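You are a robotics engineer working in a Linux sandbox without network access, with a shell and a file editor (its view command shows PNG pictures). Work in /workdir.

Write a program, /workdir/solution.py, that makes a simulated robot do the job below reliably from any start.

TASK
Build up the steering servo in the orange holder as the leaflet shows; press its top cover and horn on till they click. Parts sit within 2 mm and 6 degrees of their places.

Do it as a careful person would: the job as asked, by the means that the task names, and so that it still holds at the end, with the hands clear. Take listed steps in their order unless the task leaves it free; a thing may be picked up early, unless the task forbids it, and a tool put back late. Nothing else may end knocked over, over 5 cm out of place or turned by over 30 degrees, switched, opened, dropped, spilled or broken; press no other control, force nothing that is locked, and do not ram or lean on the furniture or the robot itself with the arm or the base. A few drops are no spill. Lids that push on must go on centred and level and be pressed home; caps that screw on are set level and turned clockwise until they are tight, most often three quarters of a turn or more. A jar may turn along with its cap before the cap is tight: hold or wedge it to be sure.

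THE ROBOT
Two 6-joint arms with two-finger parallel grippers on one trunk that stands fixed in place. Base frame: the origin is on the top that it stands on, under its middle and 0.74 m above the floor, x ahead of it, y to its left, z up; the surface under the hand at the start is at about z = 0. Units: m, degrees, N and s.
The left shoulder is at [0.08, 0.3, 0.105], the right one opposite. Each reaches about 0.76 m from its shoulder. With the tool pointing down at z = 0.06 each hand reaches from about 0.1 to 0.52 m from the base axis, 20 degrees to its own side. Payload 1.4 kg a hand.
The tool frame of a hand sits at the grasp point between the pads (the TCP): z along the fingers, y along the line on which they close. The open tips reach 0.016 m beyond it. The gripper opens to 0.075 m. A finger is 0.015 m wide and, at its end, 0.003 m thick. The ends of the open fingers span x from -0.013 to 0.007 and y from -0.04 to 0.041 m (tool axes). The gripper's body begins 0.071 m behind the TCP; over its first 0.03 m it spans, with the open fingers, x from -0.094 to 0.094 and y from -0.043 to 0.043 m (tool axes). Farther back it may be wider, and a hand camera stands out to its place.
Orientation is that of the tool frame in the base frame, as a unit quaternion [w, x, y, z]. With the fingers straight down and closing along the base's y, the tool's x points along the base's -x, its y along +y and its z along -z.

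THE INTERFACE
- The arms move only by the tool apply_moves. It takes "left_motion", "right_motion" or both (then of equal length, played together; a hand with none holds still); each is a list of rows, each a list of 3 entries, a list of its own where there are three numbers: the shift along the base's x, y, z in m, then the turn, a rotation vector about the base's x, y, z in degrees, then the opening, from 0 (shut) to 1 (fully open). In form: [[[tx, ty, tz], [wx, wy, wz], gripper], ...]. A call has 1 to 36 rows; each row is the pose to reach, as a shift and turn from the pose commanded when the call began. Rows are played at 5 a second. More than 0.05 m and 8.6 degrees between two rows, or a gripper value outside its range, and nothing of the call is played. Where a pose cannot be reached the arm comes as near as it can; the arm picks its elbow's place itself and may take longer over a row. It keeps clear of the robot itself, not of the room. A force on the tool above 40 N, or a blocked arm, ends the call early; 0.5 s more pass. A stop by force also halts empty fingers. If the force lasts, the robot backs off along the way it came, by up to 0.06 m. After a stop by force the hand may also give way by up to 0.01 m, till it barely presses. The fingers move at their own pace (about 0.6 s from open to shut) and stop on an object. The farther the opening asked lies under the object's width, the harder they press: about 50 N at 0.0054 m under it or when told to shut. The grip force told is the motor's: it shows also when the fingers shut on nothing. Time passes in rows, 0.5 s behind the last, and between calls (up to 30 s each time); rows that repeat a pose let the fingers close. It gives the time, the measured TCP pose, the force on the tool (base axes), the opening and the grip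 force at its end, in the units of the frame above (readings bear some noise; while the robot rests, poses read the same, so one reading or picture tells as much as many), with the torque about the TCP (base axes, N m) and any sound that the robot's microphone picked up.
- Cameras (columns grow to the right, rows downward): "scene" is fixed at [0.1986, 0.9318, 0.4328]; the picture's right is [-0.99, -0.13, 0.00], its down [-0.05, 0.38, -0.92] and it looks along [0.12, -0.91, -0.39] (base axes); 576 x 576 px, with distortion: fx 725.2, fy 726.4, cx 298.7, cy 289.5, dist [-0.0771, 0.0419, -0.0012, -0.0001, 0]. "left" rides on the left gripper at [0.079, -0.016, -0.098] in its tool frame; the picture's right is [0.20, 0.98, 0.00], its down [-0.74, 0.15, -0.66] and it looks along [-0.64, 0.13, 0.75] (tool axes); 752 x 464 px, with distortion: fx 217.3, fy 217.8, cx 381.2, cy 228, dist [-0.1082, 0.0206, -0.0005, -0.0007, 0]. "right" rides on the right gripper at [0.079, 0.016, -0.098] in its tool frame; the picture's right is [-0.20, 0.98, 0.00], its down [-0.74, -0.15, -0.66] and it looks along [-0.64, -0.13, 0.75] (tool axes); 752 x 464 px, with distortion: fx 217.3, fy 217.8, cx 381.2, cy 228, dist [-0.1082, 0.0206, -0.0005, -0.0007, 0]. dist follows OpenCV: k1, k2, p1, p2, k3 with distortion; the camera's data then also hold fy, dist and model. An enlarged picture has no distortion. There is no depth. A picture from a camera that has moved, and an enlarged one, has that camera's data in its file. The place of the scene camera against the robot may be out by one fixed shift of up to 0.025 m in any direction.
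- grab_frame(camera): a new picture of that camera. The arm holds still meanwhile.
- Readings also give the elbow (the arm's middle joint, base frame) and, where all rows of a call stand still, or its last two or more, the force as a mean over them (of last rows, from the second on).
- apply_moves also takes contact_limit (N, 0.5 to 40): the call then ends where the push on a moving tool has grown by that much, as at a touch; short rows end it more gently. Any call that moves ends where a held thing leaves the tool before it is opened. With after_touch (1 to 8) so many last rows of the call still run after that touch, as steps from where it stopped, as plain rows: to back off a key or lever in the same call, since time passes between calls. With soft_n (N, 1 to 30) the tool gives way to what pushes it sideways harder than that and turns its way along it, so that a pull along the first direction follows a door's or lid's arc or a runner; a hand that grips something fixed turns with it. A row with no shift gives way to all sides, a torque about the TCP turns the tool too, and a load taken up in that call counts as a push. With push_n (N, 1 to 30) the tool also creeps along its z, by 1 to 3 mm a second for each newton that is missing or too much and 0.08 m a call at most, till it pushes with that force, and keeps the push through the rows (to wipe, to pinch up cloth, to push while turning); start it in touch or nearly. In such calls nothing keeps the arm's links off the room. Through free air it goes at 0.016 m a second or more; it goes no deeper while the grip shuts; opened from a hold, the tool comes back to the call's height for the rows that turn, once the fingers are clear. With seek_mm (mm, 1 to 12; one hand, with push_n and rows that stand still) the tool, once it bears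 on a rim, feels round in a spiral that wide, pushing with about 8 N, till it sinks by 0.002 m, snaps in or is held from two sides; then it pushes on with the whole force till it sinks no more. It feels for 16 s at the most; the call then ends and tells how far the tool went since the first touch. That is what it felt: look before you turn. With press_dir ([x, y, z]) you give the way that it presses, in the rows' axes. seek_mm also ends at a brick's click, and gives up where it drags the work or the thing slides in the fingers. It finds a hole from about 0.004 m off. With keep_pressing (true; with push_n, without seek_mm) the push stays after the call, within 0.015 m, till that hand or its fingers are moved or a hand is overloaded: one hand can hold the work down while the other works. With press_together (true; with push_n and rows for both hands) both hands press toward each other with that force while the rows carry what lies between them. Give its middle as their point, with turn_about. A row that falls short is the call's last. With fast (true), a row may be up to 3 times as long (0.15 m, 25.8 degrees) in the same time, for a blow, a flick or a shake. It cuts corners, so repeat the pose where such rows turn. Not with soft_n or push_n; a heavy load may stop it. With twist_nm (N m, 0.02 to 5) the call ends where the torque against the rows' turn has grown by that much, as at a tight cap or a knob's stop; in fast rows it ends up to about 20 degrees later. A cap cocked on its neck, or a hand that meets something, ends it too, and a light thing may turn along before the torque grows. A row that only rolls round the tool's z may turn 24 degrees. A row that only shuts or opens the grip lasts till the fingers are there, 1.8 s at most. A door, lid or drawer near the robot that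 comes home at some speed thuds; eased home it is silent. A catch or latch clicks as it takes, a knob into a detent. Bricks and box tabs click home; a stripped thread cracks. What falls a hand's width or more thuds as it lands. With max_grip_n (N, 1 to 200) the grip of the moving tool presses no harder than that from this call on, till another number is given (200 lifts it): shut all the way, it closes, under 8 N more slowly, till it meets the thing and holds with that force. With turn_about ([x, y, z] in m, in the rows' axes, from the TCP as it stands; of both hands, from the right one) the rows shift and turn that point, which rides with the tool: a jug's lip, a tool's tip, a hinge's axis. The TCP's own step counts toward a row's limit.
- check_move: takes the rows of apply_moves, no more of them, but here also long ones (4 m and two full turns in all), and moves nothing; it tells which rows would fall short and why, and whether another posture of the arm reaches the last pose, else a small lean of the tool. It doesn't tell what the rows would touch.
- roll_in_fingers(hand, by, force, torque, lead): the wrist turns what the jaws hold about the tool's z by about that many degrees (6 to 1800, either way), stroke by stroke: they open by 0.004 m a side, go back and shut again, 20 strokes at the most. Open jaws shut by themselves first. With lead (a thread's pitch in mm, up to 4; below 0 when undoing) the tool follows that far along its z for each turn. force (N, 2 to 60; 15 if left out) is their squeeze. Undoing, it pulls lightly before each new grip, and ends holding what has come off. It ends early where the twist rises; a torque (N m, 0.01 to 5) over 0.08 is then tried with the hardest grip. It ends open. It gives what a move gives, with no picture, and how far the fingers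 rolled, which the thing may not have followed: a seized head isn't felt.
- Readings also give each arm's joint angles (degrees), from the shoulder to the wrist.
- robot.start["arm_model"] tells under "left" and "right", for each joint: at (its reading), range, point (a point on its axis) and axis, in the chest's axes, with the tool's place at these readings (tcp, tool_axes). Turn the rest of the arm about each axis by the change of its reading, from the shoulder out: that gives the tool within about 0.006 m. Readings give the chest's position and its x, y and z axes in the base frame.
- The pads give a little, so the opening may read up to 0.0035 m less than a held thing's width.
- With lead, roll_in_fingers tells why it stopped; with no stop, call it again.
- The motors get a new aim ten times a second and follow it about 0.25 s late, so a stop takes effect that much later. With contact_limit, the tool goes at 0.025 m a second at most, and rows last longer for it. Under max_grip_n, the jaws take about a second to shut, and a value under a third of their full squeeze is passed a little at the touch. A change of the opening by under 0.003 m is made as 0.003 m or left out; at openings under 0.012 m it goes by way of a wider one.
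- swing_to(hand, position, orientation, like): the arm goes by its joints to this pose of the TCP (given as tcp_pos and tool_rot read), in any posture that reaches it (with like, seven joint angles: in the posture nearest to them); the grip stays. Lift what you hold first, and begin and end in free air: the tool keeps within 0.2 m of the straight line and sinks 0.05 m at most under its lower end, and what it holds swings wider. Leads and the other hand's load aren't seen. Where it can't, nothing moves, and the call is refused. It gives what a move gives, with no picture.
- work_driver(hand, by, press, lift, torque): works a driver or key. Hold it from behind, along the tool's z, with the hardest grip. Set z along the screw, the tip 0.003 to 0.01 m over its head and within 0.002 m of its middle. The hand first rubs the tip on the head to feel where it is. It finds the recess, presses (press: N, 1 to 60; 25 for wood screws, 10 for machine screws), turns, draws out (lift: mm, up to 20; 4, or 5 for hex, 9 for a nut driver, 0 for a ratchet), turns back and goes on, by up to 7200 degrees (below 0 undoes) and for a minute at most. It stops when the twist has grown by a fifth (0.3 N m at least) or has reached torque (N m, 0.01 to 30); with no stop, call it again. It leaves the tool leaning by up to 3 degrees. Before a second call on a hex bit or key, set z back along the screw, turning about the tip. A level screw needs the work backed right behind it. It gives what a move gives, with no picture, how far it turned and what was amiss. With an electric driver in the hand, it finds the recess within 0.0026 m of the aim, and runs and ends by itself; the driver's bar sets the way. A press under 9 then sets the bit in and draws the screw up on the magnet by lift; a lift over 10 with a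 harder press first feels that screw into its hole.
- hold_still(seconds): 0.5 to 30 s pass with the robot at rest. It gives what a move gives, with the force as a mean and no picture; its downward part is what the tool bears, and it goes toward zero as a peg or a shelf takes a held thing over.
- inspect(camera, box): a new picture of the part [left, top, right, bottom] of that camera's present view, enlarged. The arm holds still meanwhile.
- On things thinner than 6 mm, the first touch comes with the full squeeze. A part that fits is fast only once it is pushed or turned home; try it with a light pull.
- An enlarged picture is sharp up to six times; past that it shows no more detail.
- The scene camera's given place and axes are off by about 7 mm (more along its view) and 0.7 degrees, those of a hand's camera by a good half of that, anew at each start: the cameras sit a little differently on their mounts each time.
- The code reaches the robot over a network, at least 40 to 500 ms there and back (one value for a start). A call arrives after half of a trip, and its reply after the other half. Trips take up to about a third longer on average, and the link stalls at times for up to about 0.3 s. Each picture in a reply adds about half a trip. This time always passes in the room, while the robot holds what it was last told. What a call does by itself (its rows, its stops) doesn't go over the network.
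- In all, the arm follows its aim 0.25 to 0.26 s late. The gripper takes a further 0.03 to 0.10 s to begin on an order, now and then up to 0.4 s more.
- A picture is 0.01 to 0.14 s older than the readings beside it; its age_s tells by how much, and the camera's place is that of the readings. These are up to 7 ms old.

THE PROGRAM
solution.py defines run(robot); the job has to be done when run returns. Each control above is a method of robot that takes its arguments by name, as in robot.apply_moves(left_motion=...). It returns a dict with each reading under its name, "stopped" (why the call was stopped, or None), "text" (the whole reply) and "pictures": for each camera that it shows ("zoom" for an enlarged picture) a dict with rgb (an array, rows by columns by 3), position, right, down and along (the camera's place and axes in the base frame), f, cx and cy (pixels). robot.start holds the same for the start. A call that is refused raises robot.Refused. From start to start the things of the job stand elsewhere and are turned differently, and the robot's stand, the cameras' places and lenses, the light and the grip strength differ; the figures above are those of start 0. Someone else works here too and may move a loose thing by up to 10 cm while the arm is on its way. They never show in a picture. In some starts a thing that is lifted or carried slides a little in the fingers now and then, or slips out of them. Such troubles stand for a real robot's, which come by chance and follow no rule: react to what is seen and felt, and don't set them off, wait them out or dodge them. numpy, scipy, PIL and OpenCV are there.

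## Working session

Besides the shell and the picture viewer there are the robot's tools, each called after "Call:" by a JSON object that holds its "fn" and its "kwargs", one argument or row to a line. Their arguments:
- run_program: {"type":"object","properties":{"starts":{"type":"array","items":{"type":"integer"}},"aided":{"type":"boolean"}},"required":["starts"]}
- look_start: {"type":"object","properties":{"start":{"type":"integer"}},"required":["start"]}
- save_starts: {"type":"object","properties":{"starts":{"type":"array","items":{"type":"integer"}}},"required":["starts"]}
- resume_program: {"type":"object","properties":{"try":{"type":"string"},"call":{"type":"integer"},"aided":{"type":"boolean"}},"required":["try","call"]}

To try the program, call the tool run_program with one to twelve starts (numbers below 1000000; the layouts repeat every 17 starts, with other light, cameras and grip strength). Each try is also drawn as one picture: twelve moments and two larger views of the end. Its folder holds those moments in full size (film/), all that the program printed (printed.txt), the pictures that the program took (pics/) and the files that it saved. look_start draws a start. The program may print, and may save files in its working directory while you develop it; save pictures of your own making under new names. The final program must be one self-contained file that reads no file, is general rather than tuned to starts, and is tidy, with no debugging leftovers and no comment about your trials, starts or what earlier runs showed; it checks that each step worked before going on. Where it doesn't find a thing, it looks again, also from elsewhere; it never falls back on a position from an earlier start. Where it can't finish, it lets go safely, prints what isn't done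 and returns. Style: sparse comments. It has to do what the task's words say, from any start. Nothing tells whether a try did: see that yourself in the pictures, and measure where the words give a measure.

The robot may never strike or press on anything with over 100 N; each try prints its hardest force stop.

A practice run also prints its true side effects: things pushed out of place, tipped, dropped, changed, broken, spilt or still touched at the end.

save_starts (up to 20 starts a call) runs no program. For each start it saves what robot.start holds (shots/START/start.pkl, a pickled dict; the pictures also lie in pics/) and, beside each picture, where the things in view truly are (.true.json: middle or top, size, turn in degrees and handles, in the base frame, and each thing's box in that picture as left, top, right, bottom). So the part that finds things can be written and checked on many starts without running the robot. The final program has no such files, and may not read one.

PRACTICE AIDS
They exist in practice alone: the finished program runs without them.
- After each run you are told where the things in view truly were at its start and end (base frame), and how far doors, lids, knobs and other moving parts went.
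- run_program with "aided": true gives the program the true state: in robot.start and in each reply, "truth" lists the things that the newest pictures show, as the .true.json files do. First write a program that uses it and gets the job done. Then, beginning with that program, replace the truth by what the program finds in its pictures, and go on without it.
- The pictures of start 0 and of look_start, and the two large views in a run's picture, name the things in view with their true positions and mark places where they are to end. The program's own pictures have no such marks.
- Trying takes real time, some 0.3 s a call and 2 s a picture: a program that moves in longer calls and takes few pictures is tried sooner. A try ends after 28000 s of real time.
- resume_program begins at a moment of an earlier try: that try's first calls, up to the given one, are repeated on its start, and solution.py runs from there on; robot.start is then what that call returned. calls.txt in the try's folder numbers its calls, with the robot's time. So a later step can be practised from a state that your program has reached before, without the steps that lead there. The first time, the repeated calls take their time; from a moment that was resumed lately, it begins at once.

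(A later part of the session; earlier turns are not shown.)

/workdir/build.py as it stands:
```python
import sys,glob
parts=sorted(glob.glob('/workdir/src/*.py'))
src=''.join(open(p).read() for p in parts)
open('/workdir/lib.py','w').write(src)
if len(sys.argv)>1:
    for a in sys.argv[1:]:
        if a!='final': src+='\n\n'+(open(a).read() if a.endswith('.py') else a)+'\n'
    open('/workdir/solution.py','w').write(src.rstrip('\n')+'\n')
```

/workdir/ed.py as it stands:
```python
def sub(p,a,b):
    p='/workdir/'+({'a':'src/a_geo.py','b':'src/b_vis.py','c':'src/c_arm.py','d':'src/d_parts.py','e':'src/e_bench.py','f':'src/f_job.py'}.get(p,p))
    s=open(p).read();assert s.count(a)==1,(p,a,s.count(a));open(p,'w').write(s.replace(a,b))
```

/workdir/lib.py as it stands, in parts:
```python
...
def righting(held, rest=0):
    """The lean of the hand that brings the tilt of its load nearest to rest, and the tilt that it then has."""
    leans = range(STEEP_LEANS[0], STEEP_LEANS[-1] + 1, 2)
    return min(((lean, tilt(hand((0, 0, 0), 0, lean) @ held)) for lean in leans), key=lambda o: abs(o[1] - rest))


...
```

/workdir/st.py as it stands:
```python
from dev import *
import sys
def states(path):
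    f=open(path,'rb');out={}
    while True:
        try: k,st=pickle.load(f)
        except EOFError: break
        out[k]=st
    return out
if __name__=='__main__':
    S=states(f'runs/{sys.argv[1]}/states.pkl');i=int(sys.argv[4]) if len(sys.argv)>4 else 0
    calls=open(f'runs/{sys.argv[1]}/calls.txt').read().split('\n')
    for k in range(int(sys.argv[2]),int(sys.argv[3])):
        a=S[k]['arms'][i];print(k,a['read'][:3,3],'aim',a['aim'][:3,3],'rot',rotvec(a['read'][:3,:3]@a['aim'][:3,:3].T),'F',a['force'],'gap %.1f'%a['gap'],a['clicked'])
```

```bash
cd /workdir && python3 st.py 041_start58 353 394 1 | cut -c1-150 | awk 'NR%3==1'; sed -n '/== plan dust/,/set dust/p' runs/041_start62/log.txt | grep -v "holder ok" | cut -c1-150 | head -60
for d in runs/02[3-8]_start* runs/03[348]_start* runs/041_start*; do [ -f $d/log.txt ] && awk -v d=$d '/^== plan/{p=$0} /pressed/{n=split(p,a,"["); s=(a[1] ~ /right/)?"R":"L"; m=split(a[2],b,"]"); k=split(b[1],c," "); print substr(p,9,4), s, c[k], $2}' $d/log.txt; done | sort | uniq -c
```

```text
353 [338.2 118.8 109.5] aim [339.81 118.07 113.31] rot [-0.32  0.83  0.34] F [0.2 1.5 0.3] gap 26.4 False
356 [339.6 119.2  99.5] aim [338.63 118.39  98.63] rot [0.18 0.01 0.02] F [0.3 2.4 1.3] gap 26.4 False
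359 [339.3 119.4  99.2] aim [338.65 118.42  92.61] rot [ 0.67 -0.48 -0.04] F [0.5 0.5 2.4] gap 26.4 False
362 [339.3 120.   98.7] aim [338.72 118.54  83.72] rot [ 1.5  -1.05 -0.02] F [-0.7 -0.7  2.2] gap 26.4 False
365 [339.6 120.6  98. ] aim [338.79 118.66  74.83] rot [ 2.1  -1.54  0.08] F [-2.3 -2.9  5.9] gap 26.4 False
368 [340.2 120.3  97.7] aim [338.87 118.78  65.93] rot [ 2.77 -1.96  0.17] F [-1.5 -1.   9.1] gap 26.4 False
371 [339.5 121.1  97. ] aim [338.95 118.91  57.03] rot [ 3.11 -2.43  0.31] F [-3.4 -3.5  8.6] gap 26.4 False
374 [339.6 120.   99. ] aim [338.65 118.42  92.61] rot [ 0.63 -0.35 -0.06] F [0.5 1.2 2.5] gap 26.4 False
377 [339.  120.8  98.6] aim [338.69 118.48  83.59] rot [ 1.21 -0.83  0.04] F [-0.8  0.3  4.7] gap 26.4 False
380 [340.1 120.6  98.2] aim [338.79 118.65  74.81] rot [ 1.94 -1.51 -0.12] F [-1.  -0.8  6.8] gap 26.4 False
383 [340.3 120.5  97.5] aim [338.86 118.78  65.93] rot [ 2.85 -2.26 -0.11] F [-2.7 -2.7  8.2] gap 26.4 False
386 [340.3 120.8  97.1] aim [338.94 118.9   57.03] rot [ 3.41 -2.68  0.1 ] F [-1.2 -0.6 12.8] gap 26.4 False
389 [340.4 121.   96.5] aim [339.02 119.03  48.13] rot [ 3.89 -3.05  0.26] F [-2.4 -3.1 13.2] gap 26.4 False
392 [340.5 121.3  95.9] aim [339.11 119.16  39.24] rot [ 4.16 -3.36  0.4 ] F [-2.5 -4.6 14. ] gap 26.4 False
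== plan dust seal (402.1,207.2,20.0 yaw -170.6 tilt 0.0) 34.2 left [16.   30.   29.84  0.  ] call 293
  l peg block ok (450.7,237.9,0.5 yaw -171.0 tilt 0.3) f129 q=0.97 n=141 [slab:0.97]
  l dust seal ok (401.9,203.5,19.1 yaw -171.6 tilt 0.2) f130 q=1.00 n=136 [lip:1.00 rim:1.00]
  l dust seal ok (402.0,203.3,19.5 yaw -172.0 tilt 0.1) f131 q=0.95 n=144 [lip:0.93 rim:0.96]
  l dust seal ok (401.8,203.7,19.6 yaw -172.6 tilt 0.1) f132 q=0.97 n=146 [lip:0.93 rim:0.98]
    took [ 1.52  0.   13.54] gap 14.8 call 304
    load [ 2.96 -0.23 11.01] change [ 1.23  0.76  2.53 -0.15 -1.64 -1.03] f134 q=0.98 n=113 [lip:0.97 rim:0.98] gap 14.8
    at [-2.5  -0.16 17.13] tilt 1.3 lag -1.2 f 1.5
    at [-1.22 -0.65  2.29] tilt 0.4 lag 1.1 f -0.7
    at [0.04 0.16 0.51] tilt 0.5 lag 1.1 f 0.8
    lower, call 313
    at [-0.57  0.35 14.45] tilt 1.4 lag 10.4 f 5.9
    load [ 3.32 -0.31 10.52] change [ 0.31  0.22  0.49  0.31 -0.62 -0.07] f139 q=0.96 n=111 [lip:0.97 rim:0.96] gap 14.8
    lowered False
    load [ 3.32 -0.33 10.52] change [-0.01  0.02 -0.   -0.01  0.21  1.24] f140 q=0.95 n=110 [lip:0.97 rim:0.95] gap 14.8
    at [ 0.1  -0.63  3.96] tilt 1.1 lag 1.0 f 0.5
    at [0.1  0.18 0.62] tilt 0.2 lag 1.7 f 1.3
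    lower, call 321
    at [-0.92  0.37 14.84] tilt 0.5 lag 11.1 f 7.4
    load [ 3.37 -0.33 10.45] change [ 0.05  0.02  0.07  0.11 -0.42 -0.31] f144 q=0.99 n=113 [lip:0.97 rim:1.00] gap 14.8
    lowered False
    load [ 3.24 -0.29 10.64] change [-0.12 -0.08 -0.19 -0.13  0.19  1.15] f145 q=0.87 n=103 [lip:0.98 rim:0.81] gap 14.8
    at [0.85 0.18 4.13] tilt 0.4 lag 1.5 f 0.0
    at [-0.09 -0.21  0.64] tilt 0.2 lag 2.4 f 0.3
    lower, call 329
    at [-1.72  0.84 14.71] tilt 0.7 lag 11.8 f 7.3
    load [ 3.4  -0.33 10.41] change [ 0.15  0.09  0.22  0.15 -0.4   0.22] f149 q=0.98 n=110 [lip:0.93 rim:1.00] gap 14.8
    lowered False
    load [ 3.21 -0.29 10.68] change [-0.18 -0.1  -0.26 -0.02  0.42  1.06] f150 q=0.95 n=109 [lip:0.95 rim:0.95] gap 14.8
    at [-2.25  0.61  5.77] tilt 0.2 lag 3.1 f -1.5
    at [-0.22  0.19  0.46] tilt 0.5 lag 3.5 f 2.8
    lower, call 337
    at [-0.82  0.46 14.77] tilt 0.9 lag 13.1 f 7.6
    load [ 3.32 -0.31 10.52] change [ 0.11  0.06  0.16 -0.09 -0.41  0.02] f154 q=0.96 n=111 [lip:0.98 rim:0.95] gap 14.8
    lowered False
    load [ 3.17 -0.28 10.73] change [-0.14 -0.08 -0.21 -0.05  0.28  0.26] f155 q=0.92 n=107 [lip:0.98 rim:0.89] gap 14.8
    at [ 3.19 -1.5   2.82] tilt 0.3 lag 0.2 f -0.2
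    at [0.24 0.76 1.5 ] tilt 0.4 lag 1.8 f -0.1
    at [-0.36  0.22 -0.42] tilt 0.6 lag 1.1 f 1.1
    lower, call 347
    at [-0.11  0.64  7.2 ] tilt 0.6 lag 4.4 f 2.5
    at [-0.22  0.7   6.88] tilt 0.4 lag 9.1 f 4.6
    load [ 3.56 -0.34 10.04] change [ 0.37  0.18  0.68  0.06  0.68 -1.08] f161 q=0.88 n=96 [lip:0.73 rim:0.95] gap 14.8
    lowered True
  l dust seal ok (310.1,82.7,75.9 yaw 21.6 tilt 0.4) f163 q=0.82 n=78 [lip:0.47 rim:0.90]
    set dust seal
     28 horn L 0. True
      2 horn L 16. True
      2 horn L 32. True
      2 horn L 40. True
      4 horn L 8. True
      3 horn R 0. True
      1 horn R 24. False
      1 horn R 32. False
      3 horn R 32. True
     34 top  L 0. True
      4 top  L 16. True
      1 top  L 24. True
      1 top  L 32. True
      7 top  L 8. True
      2 top  R 0. True
      1 top  R 40. False
```

```bash
cd /workdir && python3 - <<'E'
from ed import sub
sub('f',"not -12 < righting(held)[0] < 28:","not -12 < righting(held)[0] < 20:")
E
python3 build.py; cat dev.py | head -60
```

```text
from lib import *
from util import *
import json,glob,pickle
np.set_printoptions(precision=2,suppress=True,linewidth=170)
def loadpic(path):
    d=json.load(open(path[:-4]+'.json'));d['rgb']=np.array(Image.open(path).convert('RGB'));return d
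def draw(shot,T,model,crop=True,S=1,im=None,gamma=.7):
    if im is None:
        im=(255*(shot.rgb/255.)**gamma).astype(np.uint8)
        im=cv2.resize(im,None,fx=S,fy=S,interpolation=cv2.INTER_CUBIC)
    outs=seek_edges(shot,T,model,3)
    for o in outs:
        for uv,off,w in zip(o['uv'],o['off'],o['w']):
            c=(0,255,255) if abs(off)<1.5 and w>.1 else (255,0,255)
            cv2.circle(im,tuple(np.round(((uv+.5)*S-.5)*16).astype(int).tolist()),12,c,-1,cv2.LINE_AA,4)
    for p in shot.hidden: cv2.polylines(im,[np.int32(np.clip(p*S,-5e3,5e3))],True,(255,255,0))
    if crop and outs:
        uv=np.concatenate([o['uv'] for o in outs])*S;a=np.maximum(uv.min(0)-15*S,0).astype(int);b=(uv.max(0)+15*S).astype(int)
        im=im[a[1]:b[1],a[0]:b[0]]
    return im
def fitsize(im,n):
    s=n/max(im.shape[:2]);return cv2.resize(im,None,fx=s,fy=s,interpolation=cv2.INTER_AREA if s<1 else cv2.INTER_CUBIC)
def label(im,t):
    im=np.ascontiguousarray(im);cv2.putText(im,t,(3,14),0,.45,(255,255,255),1,cv2.LINE_AA);return im
from scipy.spatial import cKDTree
def bundle(views,mk,dims,free,reaches=(6,4,3,2,2),sig=3,ps=(3,3,3,3,3,3)):
    dims=dict(dims);d0=np.array([dims[k] for k in free]);Ts=[T for s,T in views];T0=list(Ts)
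    for reach in reaches:
        n=len(free);Js=[];offs=[];ws=[];names=[]
        M=mk(dims);Ms=[mk({**dims,k:dims[k]+.01}) for k in free]
        for v,(s,_) in enumerate(views):
            T=Ts[v]
            for o in seek_edges(s,T,M,reach):
                k=M.index(o['piece']);P=M[k].P
                if M[k].loop: idx=cKDTree((P+np.roll(P,-1,0))/2).query(o['X'])[1];a,b,t=idx,(idx+1)%len(P),.5
                else:
                    i,_=s.hull(T,P);A=P[i];E=np.roll(A,-1,0)-A
                    tt=np.clip(((o['X'][:,None]-A)*E).sum(2)/((E*E).sum(1)+1e-12),0,1);j=norm(A+E*tt[...,None]-o['X'][:,None],axis=2).argmin(1)
                    a,b,t=i[j],np.roll(i,-1)[j],tt[np.arange(len(j)),j][:,None]
                J=np.zeros((len(o['X']),n+6*len(views)))
                for i,m in enumerate(Ms):
                    D=m[k].P-P;J[:,i]=((s.project(T,o['X']+D[a]*(1-t)+D[b]*t)-o['uv'])*o['N']).sum(1)/.01
                for i,d in enumerate(np.eye(6)*.01): J[:,n+6*v+i]=((s.project(nudge(T,d),o['X'])-o['uv'])*o['N']).sum(1)/.01
                Js.append(J);offs.append(o['off']);ws.append(o['w']);names+= [o['piece'].name or str(k)]*len(J)
        J=np.concatenate(Js);off=np.concatenate(offs);w0=np.concatenate(ws);x=np.zeros(J.shape[1]);names=np.array(names)
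        pr=np.r_[np.full(n,1/sig**2),np.tile(np.array(ps,float)**-2,len(views))];e=np.r_[np.array([dims[k] for k in free])-d0,np.concatenate([twist(inv(a)@b) for a,b in zip(T0,Ts)])]
        for c in np.geomspace(reach,max(reach/4,.6),8):
            w=w0/(1+((off-J@x)/c)**2)**2/c**2;H=J.T@(J*w[:,None])+np.diag(pr);x=np.linalg.solve(H,J.T@(w*off)-pr*e)
        for i,k in enumerate(free): dims[k]+=x[i]
        Ts=[nudge(T,x[n+6*v:n+6*v+6]) for v,T in enumerate(Ts)]
    sd=np.sqrt(np.diag(np.linalg.inv(H)))
    print(' '.join(f'{k}={dims[k]:.2f}({sd[i]:.2f})' for i,k in enumerate(free)))
    r=off-J@x
    print(' '.join(f'{k}:{np.mean((abs(r[names==k])<1.2)&(w0[names==k]>.1)):.2f}/{np.median(abs(r[names==k])):.2f}' for k in np.unique(names)))
    return dims,Ts
def loadfit(path):
    d=pickle.load(open(path,'rb'));s=Shot.__new__(Shot);s.__dict__.update(d['shot']);s.rgb=cv2.imdecode(d['png'],1)
    r, g, b = cv2.split(cv2.GaussianBlur(s.rgb.astype(np.float32), (0, 0), 0.7));t = r + g + b + 30
    s.ch = np.dstack([np.log(t), (r - g) / t, (g - b) / t]);d['shot']=s
    M=[]
```

```bash
cd /workdir && ls && wc -l src/*.py && cat src/a_geo.py src/b_vis.py
```

```text
b1.py
b10.py
b11.py
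b12.py
b13.py
b14.py
b2.py
b3.py
b4.py
b5.py
b6.py
b7.py
b8.py
b9.py
blockT.pkl
build.py
c1.py
c2.py
c3.py
dd.py
dev.py
ed.py
ev.py
explib.py
gaps.py
gearviews.pkl
kin.py
lf.py
lf2.py
lf3.py
lf4.py
lf5.py
lf6.py
lf7.py
lib.py
m1.py
mkexp.py
obs.pkl
pics
probe.pkl
reach.py
rec.py
rg.py
runs
shots
solution.py
src
src_v1
src_v2
src_v3
src_v4
st.py
start0
t1.py
t2.py
t3.py
t4.py
t5.py
t6.py
t7.py
t8.py
t9.py
tr.py
util.py
v.py
vis.py
x
  111 src/a_geo.py
  230 src/b_vis.py
  247 src/c_arm.py
  274 src/d_parts.py
  374 src/e_bench.py
  353 src/f_job.py
 1589 total
"""Builds the steering servo in the orange holder. Lengths are in mm, angles in degrees."""
import collections
import copy
import itertools

import cv2
import numpy as np
from numpy.linalg import inv, norm
from scipy.ndimage import gaussian_filter1d
from scipy.spatial import ConvexHull
from scipy.spatial.transform import Rotation


class Trouble(Exception):
    """A step did not work; it may be tried again."""


# ---------------------------------------------------------------- geometry

def frame(R=None, p=(0, 0, 0)):
    T = np.eye(4)
    if R is not None:
        T[:3, :3] = R
    T[:3, 3] = p
    return T


def rot(v):
    return cv2.Rodrigues(np.radians(np.asarray(v, float)))[0]


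def rotvec(R):
    return Rotation.from_matrix(R).as_rotvec(degrees=True)


def flat(x, y, z=0, yaw=0):
    return frame(rot([0, 0, yaw]), (x, y, z))


def nudge(T, d):
    return T @ frame(rot(d[3:]), d[:3])


def twist(T):
    return np.r_[T[:3, 3], rotvec(T[:3, :3])]


def shifted(T, d):
    return frame(None, d) @ T


def raised(T, h):
    return shifted(T, (0, 0, h))


def carry(T, P):
    return np.asarray(P, float) @ T[:3, :3].T + T[:3, 3]


def heading(T):
    return np.degrees(np.arctan2(T[1, 0] - T[0, 1], T[0, 0] + T[1, 1]))


def tilt(T):
    return np.degrees(np.arccos(np.clip(T[2, 2], -1, 1)))


def level(T, z):
    return flat(T[0, 3], T[1, 3], z, heading(T))


def wrap(a, period=360):
    return (a + period / 2) % period - period / 2


def ring(r, z, x=0, y=0, n=48):
    a = np.arange(n) * 2 * np.pi / n
    return np.c_[x + r * np.cos(a), y + r * np.sin(a), np.full(n, float(z))]


def drum(r, z0, z1, x=0, y=0):
    return np.r_[ring(r, z0, x, y), ring(r, z1, x, y)]


def teeth(n, r, z):
    a = (np.arange(n)[:, None] + [-0.02, 0.15, 0.43, 0.6]).ravel() * 2 * np.pi / n
    radii = np.tile([r - 0.6, r + 0.58, r + 0.58, r - 0.6], n)
    return np.c_[radii * np.cos(a), radii * np.sin(a), np.full(4 * n, float(z))]


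def grid(xs, ys, zs):
    return np.array(list(itertools.product(xs, ys, zs)), float)


def rect(a, b, z, r=0.01, x=0):
    t = np.radians(np.linspace(0, 90, 5))
    return np.concatenate([
        np.c_[x + sx * (a - r) + r * np.cos(t + k * np.pi / 2), sy * (b - r) + r * np.sin(t + k * np.pi / 2), [z] * 5]
        for k, (sx, sy) in enumerate(((1, 1), (-1, 1), (-1, -1), (1, -1)))])


def box(a, b, z0, z1, r=0.01, top=0.0, bottom=0.0, x=0):
    """A box with half sides a and b, rounded at its upright, top and bottom edges."""
    layers = []
    for z, bevel, inward in ((z0, bottom, 1), (z1, top, -1)):
        for u in np.radians([0, 22, 45, 68, 90] if bevel else [0]):
            inset = bevel * (1 - np.cos(u))
            layers.append(rect(a - inset, b - inset, z + inward * bevel * (1 - np.sin(u)), max(r - inset, 0.01), x))
    return np.concatenate(layers)


# ---------------------------------------------------------------- fitting outlines to pictures

class Shot:
    """A picture, split into brightness, red-green and green-blue."""

    def __init__(self, pic):
        self.rgb = pic['rgb']
        self.h, self.w = self.rgb.shape[:2]
        self.f = np.array([pic['f'], pic.get('fy', pic['f'])])
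        self.c = np.array([pic['cx'], pic['cy']])
        self.dist = pic.get('dist')
        self.told = frame(np.array([pic['right'], pic['down'], pic['along']]).T, np.array(pic['position']) * 1e3)
        r, g, b = cv2.split(cv2.GaussianBlur(self.rgb.astype(np.float32), (0, 0), 0.7))
        s = r + g + b + 30
        self.ch = np.dstack([np.log(s), (r - g) / s, (g - b) / s])
        self.hidden = []

    def shrunk(self, k):
        small = copy.copy(self)
        small.rgb = cv2.resize(self.rgb, None, fx=k, fy=k, interpolation=cv2.INTER_AREA)
        small.h, small.w = small.rgb.shape[:2]
        small.f, small.c, small.hidden = self.f * k, (self.c + 0.5) * k - 0.5, [poly * k for poly in self.hidden]
        small.ch = cv2.resize(self.ch, None, fx=k, fy=k, interpolation=cv2.INTER_AREA)
        return small

    def project(self, T, P):
        C = carry(T, P)
        x = C[..., :2] / np.maximum(C[..., 2:], 1.0)
        if self.dist is not None:
            k1, k2, p1, p2, _ = self.dist
            r2 = np.minimum((x * x).sum(-1, keepdims=True), 6)
            x = x * (1 + k1 * r2 + k2 * r2 * r2) + 2 * x[..., :1] * x[..., 1:] * [p1, p2] + (r2 + 2 * x * x) * [p2, p1]
        return x * self.f + self.c

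    def ground(self, camera, uv, z):
        """Where the rays through these pixels meet the level z."""
        x = (np.reshape(uv, (-1, 2)) - self.c) / self.f
        if self.dist is not None:
            seen = x.copy()
            for _ in range(12):
                r2 = np.minimum((x * x).sum(-1, keepdims=True), 6)
                x = seen / (1 + self.dist[0] * r2 + self.dist[1] * r2 * r2)
        d = np.c_[x, np.ones(len(x))] @ camera[:3, :3].T
        return camera[:3, 3] + d * (z - camera[2, 3]) / np.minimum(d[:, 2:], -1e-3)

    def hull(self, T, P):
        uv = self.project(T, P)
        i = cv2.convexHull(np.clip(uv, -2e4, 2e4).astype(np.float32), returnPoints=False).ravel()
        return i, uv[i]

    def shows(self, uv, hidden=None, margin=3):
        ok = (uv > 4).all(1) & (uv < [self.w - 5, self.h - 5]).all(1)
        for poly in self.hidden if hidden is None else hidden:
            e = np.roll(poly, -1, 0) - poly
            n = np.c_[e[:, 1], -e[:, 0]] / (norm(e, axis=1)[:, None] + 1e-9)
            ok &= (uv @ n.T - (n * poly).sum(1)).max(1) > margin
        return ok

    def colours(self):
        """Maps of the plain colours, judged against the green mat; 0.5 where the view is blocked."""
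        rgb = cv2.GaussianBlur(self.rgb.astype(np.float32), (0, 0), 0.8) + 1
        r, g, b = cv2.split(rgb)
        green = (g > 1.12 * r) & (g > b) & (g > 25)
        mat = np.median(rgb[green] if green.mean() > 0.02 else rgb.reshape(-1, 3), 0)
        h, s, v = cv2.split(cv2.cvtColor(rgb * np.float32([0.77, 1, 0.84] / mat), cv2.COLOR_RGB2HSV))
        mat = (h > 95) & (h < 175) & (s > 0.1) & (s < 0.42)
        maps = dict(mat=mat, other=~mat, pale=~mat & (s < 0.22) & (v > 1.3), grey=~mat & (s < 0.3) & (v > 0.6),
                    dark=~mat & (v < 0.7) & (s < 0.45), red=((h < 14) | (h > 340)) & (s > 0.45),
                    orange=(h > 14) & (h < 34) & (s > 0.55), brass=(h > 34) & (h < 60) & (s > 0.5),
                    green=(h > 110) & (h < 165) & (s > 0.42), blue=(h > 195) & (h < 245) & (s > 0.45))
        blocked = np.ones((self.h, self.w), np.uint8)
        blocked[1:-1, 1:-1] = 0
        for poly in self.hidden:
            cv2.fillConvexPoly(blocked, np.int32(np.clip(poly, -2e4, 2e4)), 1)
        return {name: np.where(blocked, 0.5, m).astype(np.float32) for name, m in maps.items()}


def sample(image, uv):
    g = np.float32(uv).reshape(len(uv), -1, 2)
    v = cv2.remap(image, g[..., 0], g[..., 1], cv2.INTER_LINEAR, borderMode=cv2.BORDER_REPLICATE)
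    return v.reshape(uv.shape[:-1] + image.shape[2:])


class Piece:
    """A convex solid, a mark on the top (face 1) or underside (face -1), or a toothed loop. A model lists them from the top down.

    cue weighs the picture's channels so that their sum is higher inside the outline than outside.
    The sides of a glossy box lose their colour when they are seen nearly edge on.
    """

    def __init__(self, P, cue=None, name='', either=False, face=0, loop=False, glossy=False, weight=1.0, above=-1e3):
        self.P, self.cue, self.name, self.above = np.asarray(P, float), cue, name, above
        self.either, self.face, self.loop, self.glossy, self.weight = either, face, loop, glossy, weight

    def but(self, **changes):
        other = copy.copy(self)
        vars(other).update(changes)
        return other


def middle(model):
    return np.mean([piece.P.mean(0) for piece in model if piece.cue], 0)


def outline(shot, T, model, step=5):
    """Points and outward normals along the visible outlines of a model."""
    hidden, edges, eye = list(shot.hidden), [], inv(T)[:3, 3]
    for piece in model if eye[2] > 0 else model[::-1]:
        i, cover = shot.hull(T, piece.P)
        if len(i) < 3 or piece.face and piece.face * (eye[2] - piece.P[0, 2]) < 0.15 * norm(eye):
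            continue
        if piece.cue is not None:
            P = piece.P if piece.loop else piece.P[i]
            poly = shot.project(T, P)
            e = np.roll(poly, -1, 0) - poly
            length = norm(e, axis=1)
            run = np.r_[0, np.cumsum(length)]
            if piece.loop:
                s = run[:-1] + length / 2
            else:
                n = int(np.clip(run[-1] / step, 12, 500))
                s = (np.arange(n) + 0.5) * run[-1] / n
            j = np.searchsorted(run, s) - 1
            t = ((s - run[j]) / length[j])[:, None]
            X = P[j] * (1 - t) + np.roll(P, -1, 0)[j] * t
            uv, N = shot.project(T, X), np.c_[e[j, 1], -e[j, 0]] / length[j, None]
            ok = shot.shows(uv, hidden) & (X[:, 2] > piece.above)
            if piece.glossy:
                slant = (eye - X) * np.sign(X) / norm(eye - X, axis=1)[:, None]
                ok &= ~((np.abs(X) > piece.P.max(0) - 1.2) & (slant > 0.005) & (slant < 0.2))[:, :2].any(1)
            if ok.any():
                edges.append(dict(piece=piece, X=X[ok], uv=uv[ok], N=N[ok]))
        if not piece.face:
            hidden.append(cover)
    return edges


def seek_edges(shot, T, model, reach):
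    edges = outline(shot, T, model)
    across, off = np.arange(-reach - 3, reach + 4), np.arange(-reach, reach + 1)
    for edge in edges:
        piece, N = edge['piece'], edge['N']
        along = np.arange(-1, 2) if piece.loop else np.arange(-2, 3)
        grid = (edge['uv'][:, None, None] + (N[:, ::-1] * [-1, 1])[:, None, None] * along[:, None, None]
                + N[:, None, None] * across[:, None])
        profile = sample(shot.ch, grid).mean(1) @ np.float32(piece.cue)
        d = -gaussian_filter1d(profile, 1.0, axis=1, order=1)[:, 2:-2]
        d = np.abs(d) if piece.either else d
        mid = d[:, 1:-1]
        peak = (mid >= d[:, :-2]) & (mid > d[:, 2:]) & (mid > 0)
        score = np.sqrt(mid * peak) * np.exp(-0.5 * (off / (0.8 * reach)) ** 2)
        j, rows = score.argmax(1), np.arange(len(d))
        a, b, c = d[rows, j], d[rows, j + 1], d[rows, j + 2]
        edge['off'] = off[j] + np.clip(0.5 * (a - c) / np.minimum(a - 2 * b + c, -1e-9), -0.5, 0.5)
        edge['w'] = np.clip((b - 0.008) / 0.03, 0, 1) * peak[rows, j] * piece.weight
    return edges


class Fit:
    """The pose T of a model before the camera, pulled onto the picture's edges."""

    def __init__(self, shot, T, model, sigma, reaches=(12, 8, 5, 3, 2), prior=None):
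        prior = T if prior is None else prior
        stiff = np.array(sigma, float) ** -2
        self.shot, self.T, self.quality, self.count, self.merit, self.share = shot, T, 0.0, 0, 0.0, {}
        for reach in reaches:
            edges = seek_edges(shot, T, model, reach)
            if not edges:
                return
            X, N, uv, off, strength = (np.concatenate([e[k] for e in edges]) for k in ('X', 'N', 'uv', 'off', 'w'))
            J = np.array([((shot.project(nudge(T, d), X) - uv) * N).sum(1) for d in np.eye(6) * 0.01]).T / 0.01
            drift, x = twist(inv(prior) @ T), np.zeros(6)
            for c in np.geomspace(reach, max(reach / 4, 0.7), 6):
                w = strength / (1 + ((off - J @ x) / c) ** 2) ** 2 / (2 * c) ** 2
                H = J.T @ (J * w[:, None]) + np.diag(stiff)
                x = np.linalg.solve(H, J.T @ (w * off) - drift * stiff)
            T = nudge(T, x)
        good = (np.abs(off - J @ x) < 1.2) & (strength > 0.1)
        names = np.array([e['piece'].name for e in edges for _ in e['X']])
        weights = np.array([e['piece'].weight for e in edges for _ in e['X']])
        self.T, self.cov, self.quality, self.count = T, inv(H), np.average(good, weights=weights), good.sum()
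        self.merit = good @ weights * self.quality
        self.share = {name: good[names == name].mean() for name in set(names.tolist())}


def slide(shot, poses, model, reach, steps=14):
    """Each pose shifted across the picture, by up to reach pixels, to where it fits best, with its score."""
    k = max(1.0, reach / steps)
    blurred = cv2.GaussianBlur(shot.ch, (0, 0), 0.7 * k)
    gx, gy = (cv2.Sobel(blurred, cv2.CV_32F, *a) * k / 8 for a in ((1, 0), (0, 1)))
    s = np.arange(-reach, reach + 0.1, k)
    shifts = np.stack(np.meshgrid(s, s), -1).reshape(-1, 2)
    slopes = {p.cue: np.dstack([gx @ np.float32(p.cue), gy @ np.float32(p.cue)]) for p in model if p.cue}
    slid = []
    for T in poses:
        total, n = np.zeros(len(shifts)), 15.0
        for edge in outline(shot, T, model, 4 * k):
            piece, N = edge['piece'], np.float32(edge['N'])
            g = sample(slopes[piece.cue], np.float32(edge['uv'])[:, None] + np.float32(shifts))
            d = -g[..., 0] * N[:, :1] - g[..., 1] * N[:, 1:]
            d = (np.abs(d) if piece.either else d) - 0.5 * np.abs(g[..., 0] * N[:, 1:] - g[..., 1] * N[:, :1])
            total += np.tanh(np.maximum(d, 0) / 0.05).sum(0) * piece.weight
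            n += len(N) * piece.weight
        j = total.argmax()
        depth = carry(T, middle(model))[2]
        slid.append((total[j] / n, shifted(T, np.r_[shifts[j] / shot.f * depth, 0])))
    return slid


def foremost(slid, n):
    return [T for _, T in sorted(slid, key=lambda s: -s[0])[:n]]


def match(shot, poses, model, reach, turns=(0,), slant=1.0):
    """The best fit of a model within reach of one of the poses, turned by one of these angles and tipped by about slant."""
    if reach >= 10 and any(piece.loop for piece in model):
        toothless = [p.but(P=p.P * [0.97, 0.97, 1], loop=False) if p.loop else p for p in model]
        T = match(shot, poses, toothless, reach, (0,), slant).T
        poses, reach = [shifted(T, carry(T, middle(model)) * d) for d in (0, -0.025, 0.025, -0.05, 0.05)], 3
    ray = carry(poses[0], middle(model))
    depths = (0, -0.04, 0.04, -0.08, 0.08)[:1 if reach < 10 else 3 if slant < 2 else 5]
    tries = [shifted(T, ray * d) @ flat(0, 0, 0, a) for T in poses for a in turns for d in depths]
    pixels = reach * shot.f[0] / ray[2]
    first = int(np.clip(pixels / 7, 3, 12))
    sigma = (reach, reach, reach, slant, slant, 6)
    fits = [Fit(shot, T, model, sigma, sorted({first, (first + 3) // 2, 3}, reverse=True) + [2, 2])
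            for T in foremost(slide(shot, tries, model, pixels), 4 if len(poses) == 1 else 8)]
    return max(fits, key=lambda f: f.count * f.quality)
```

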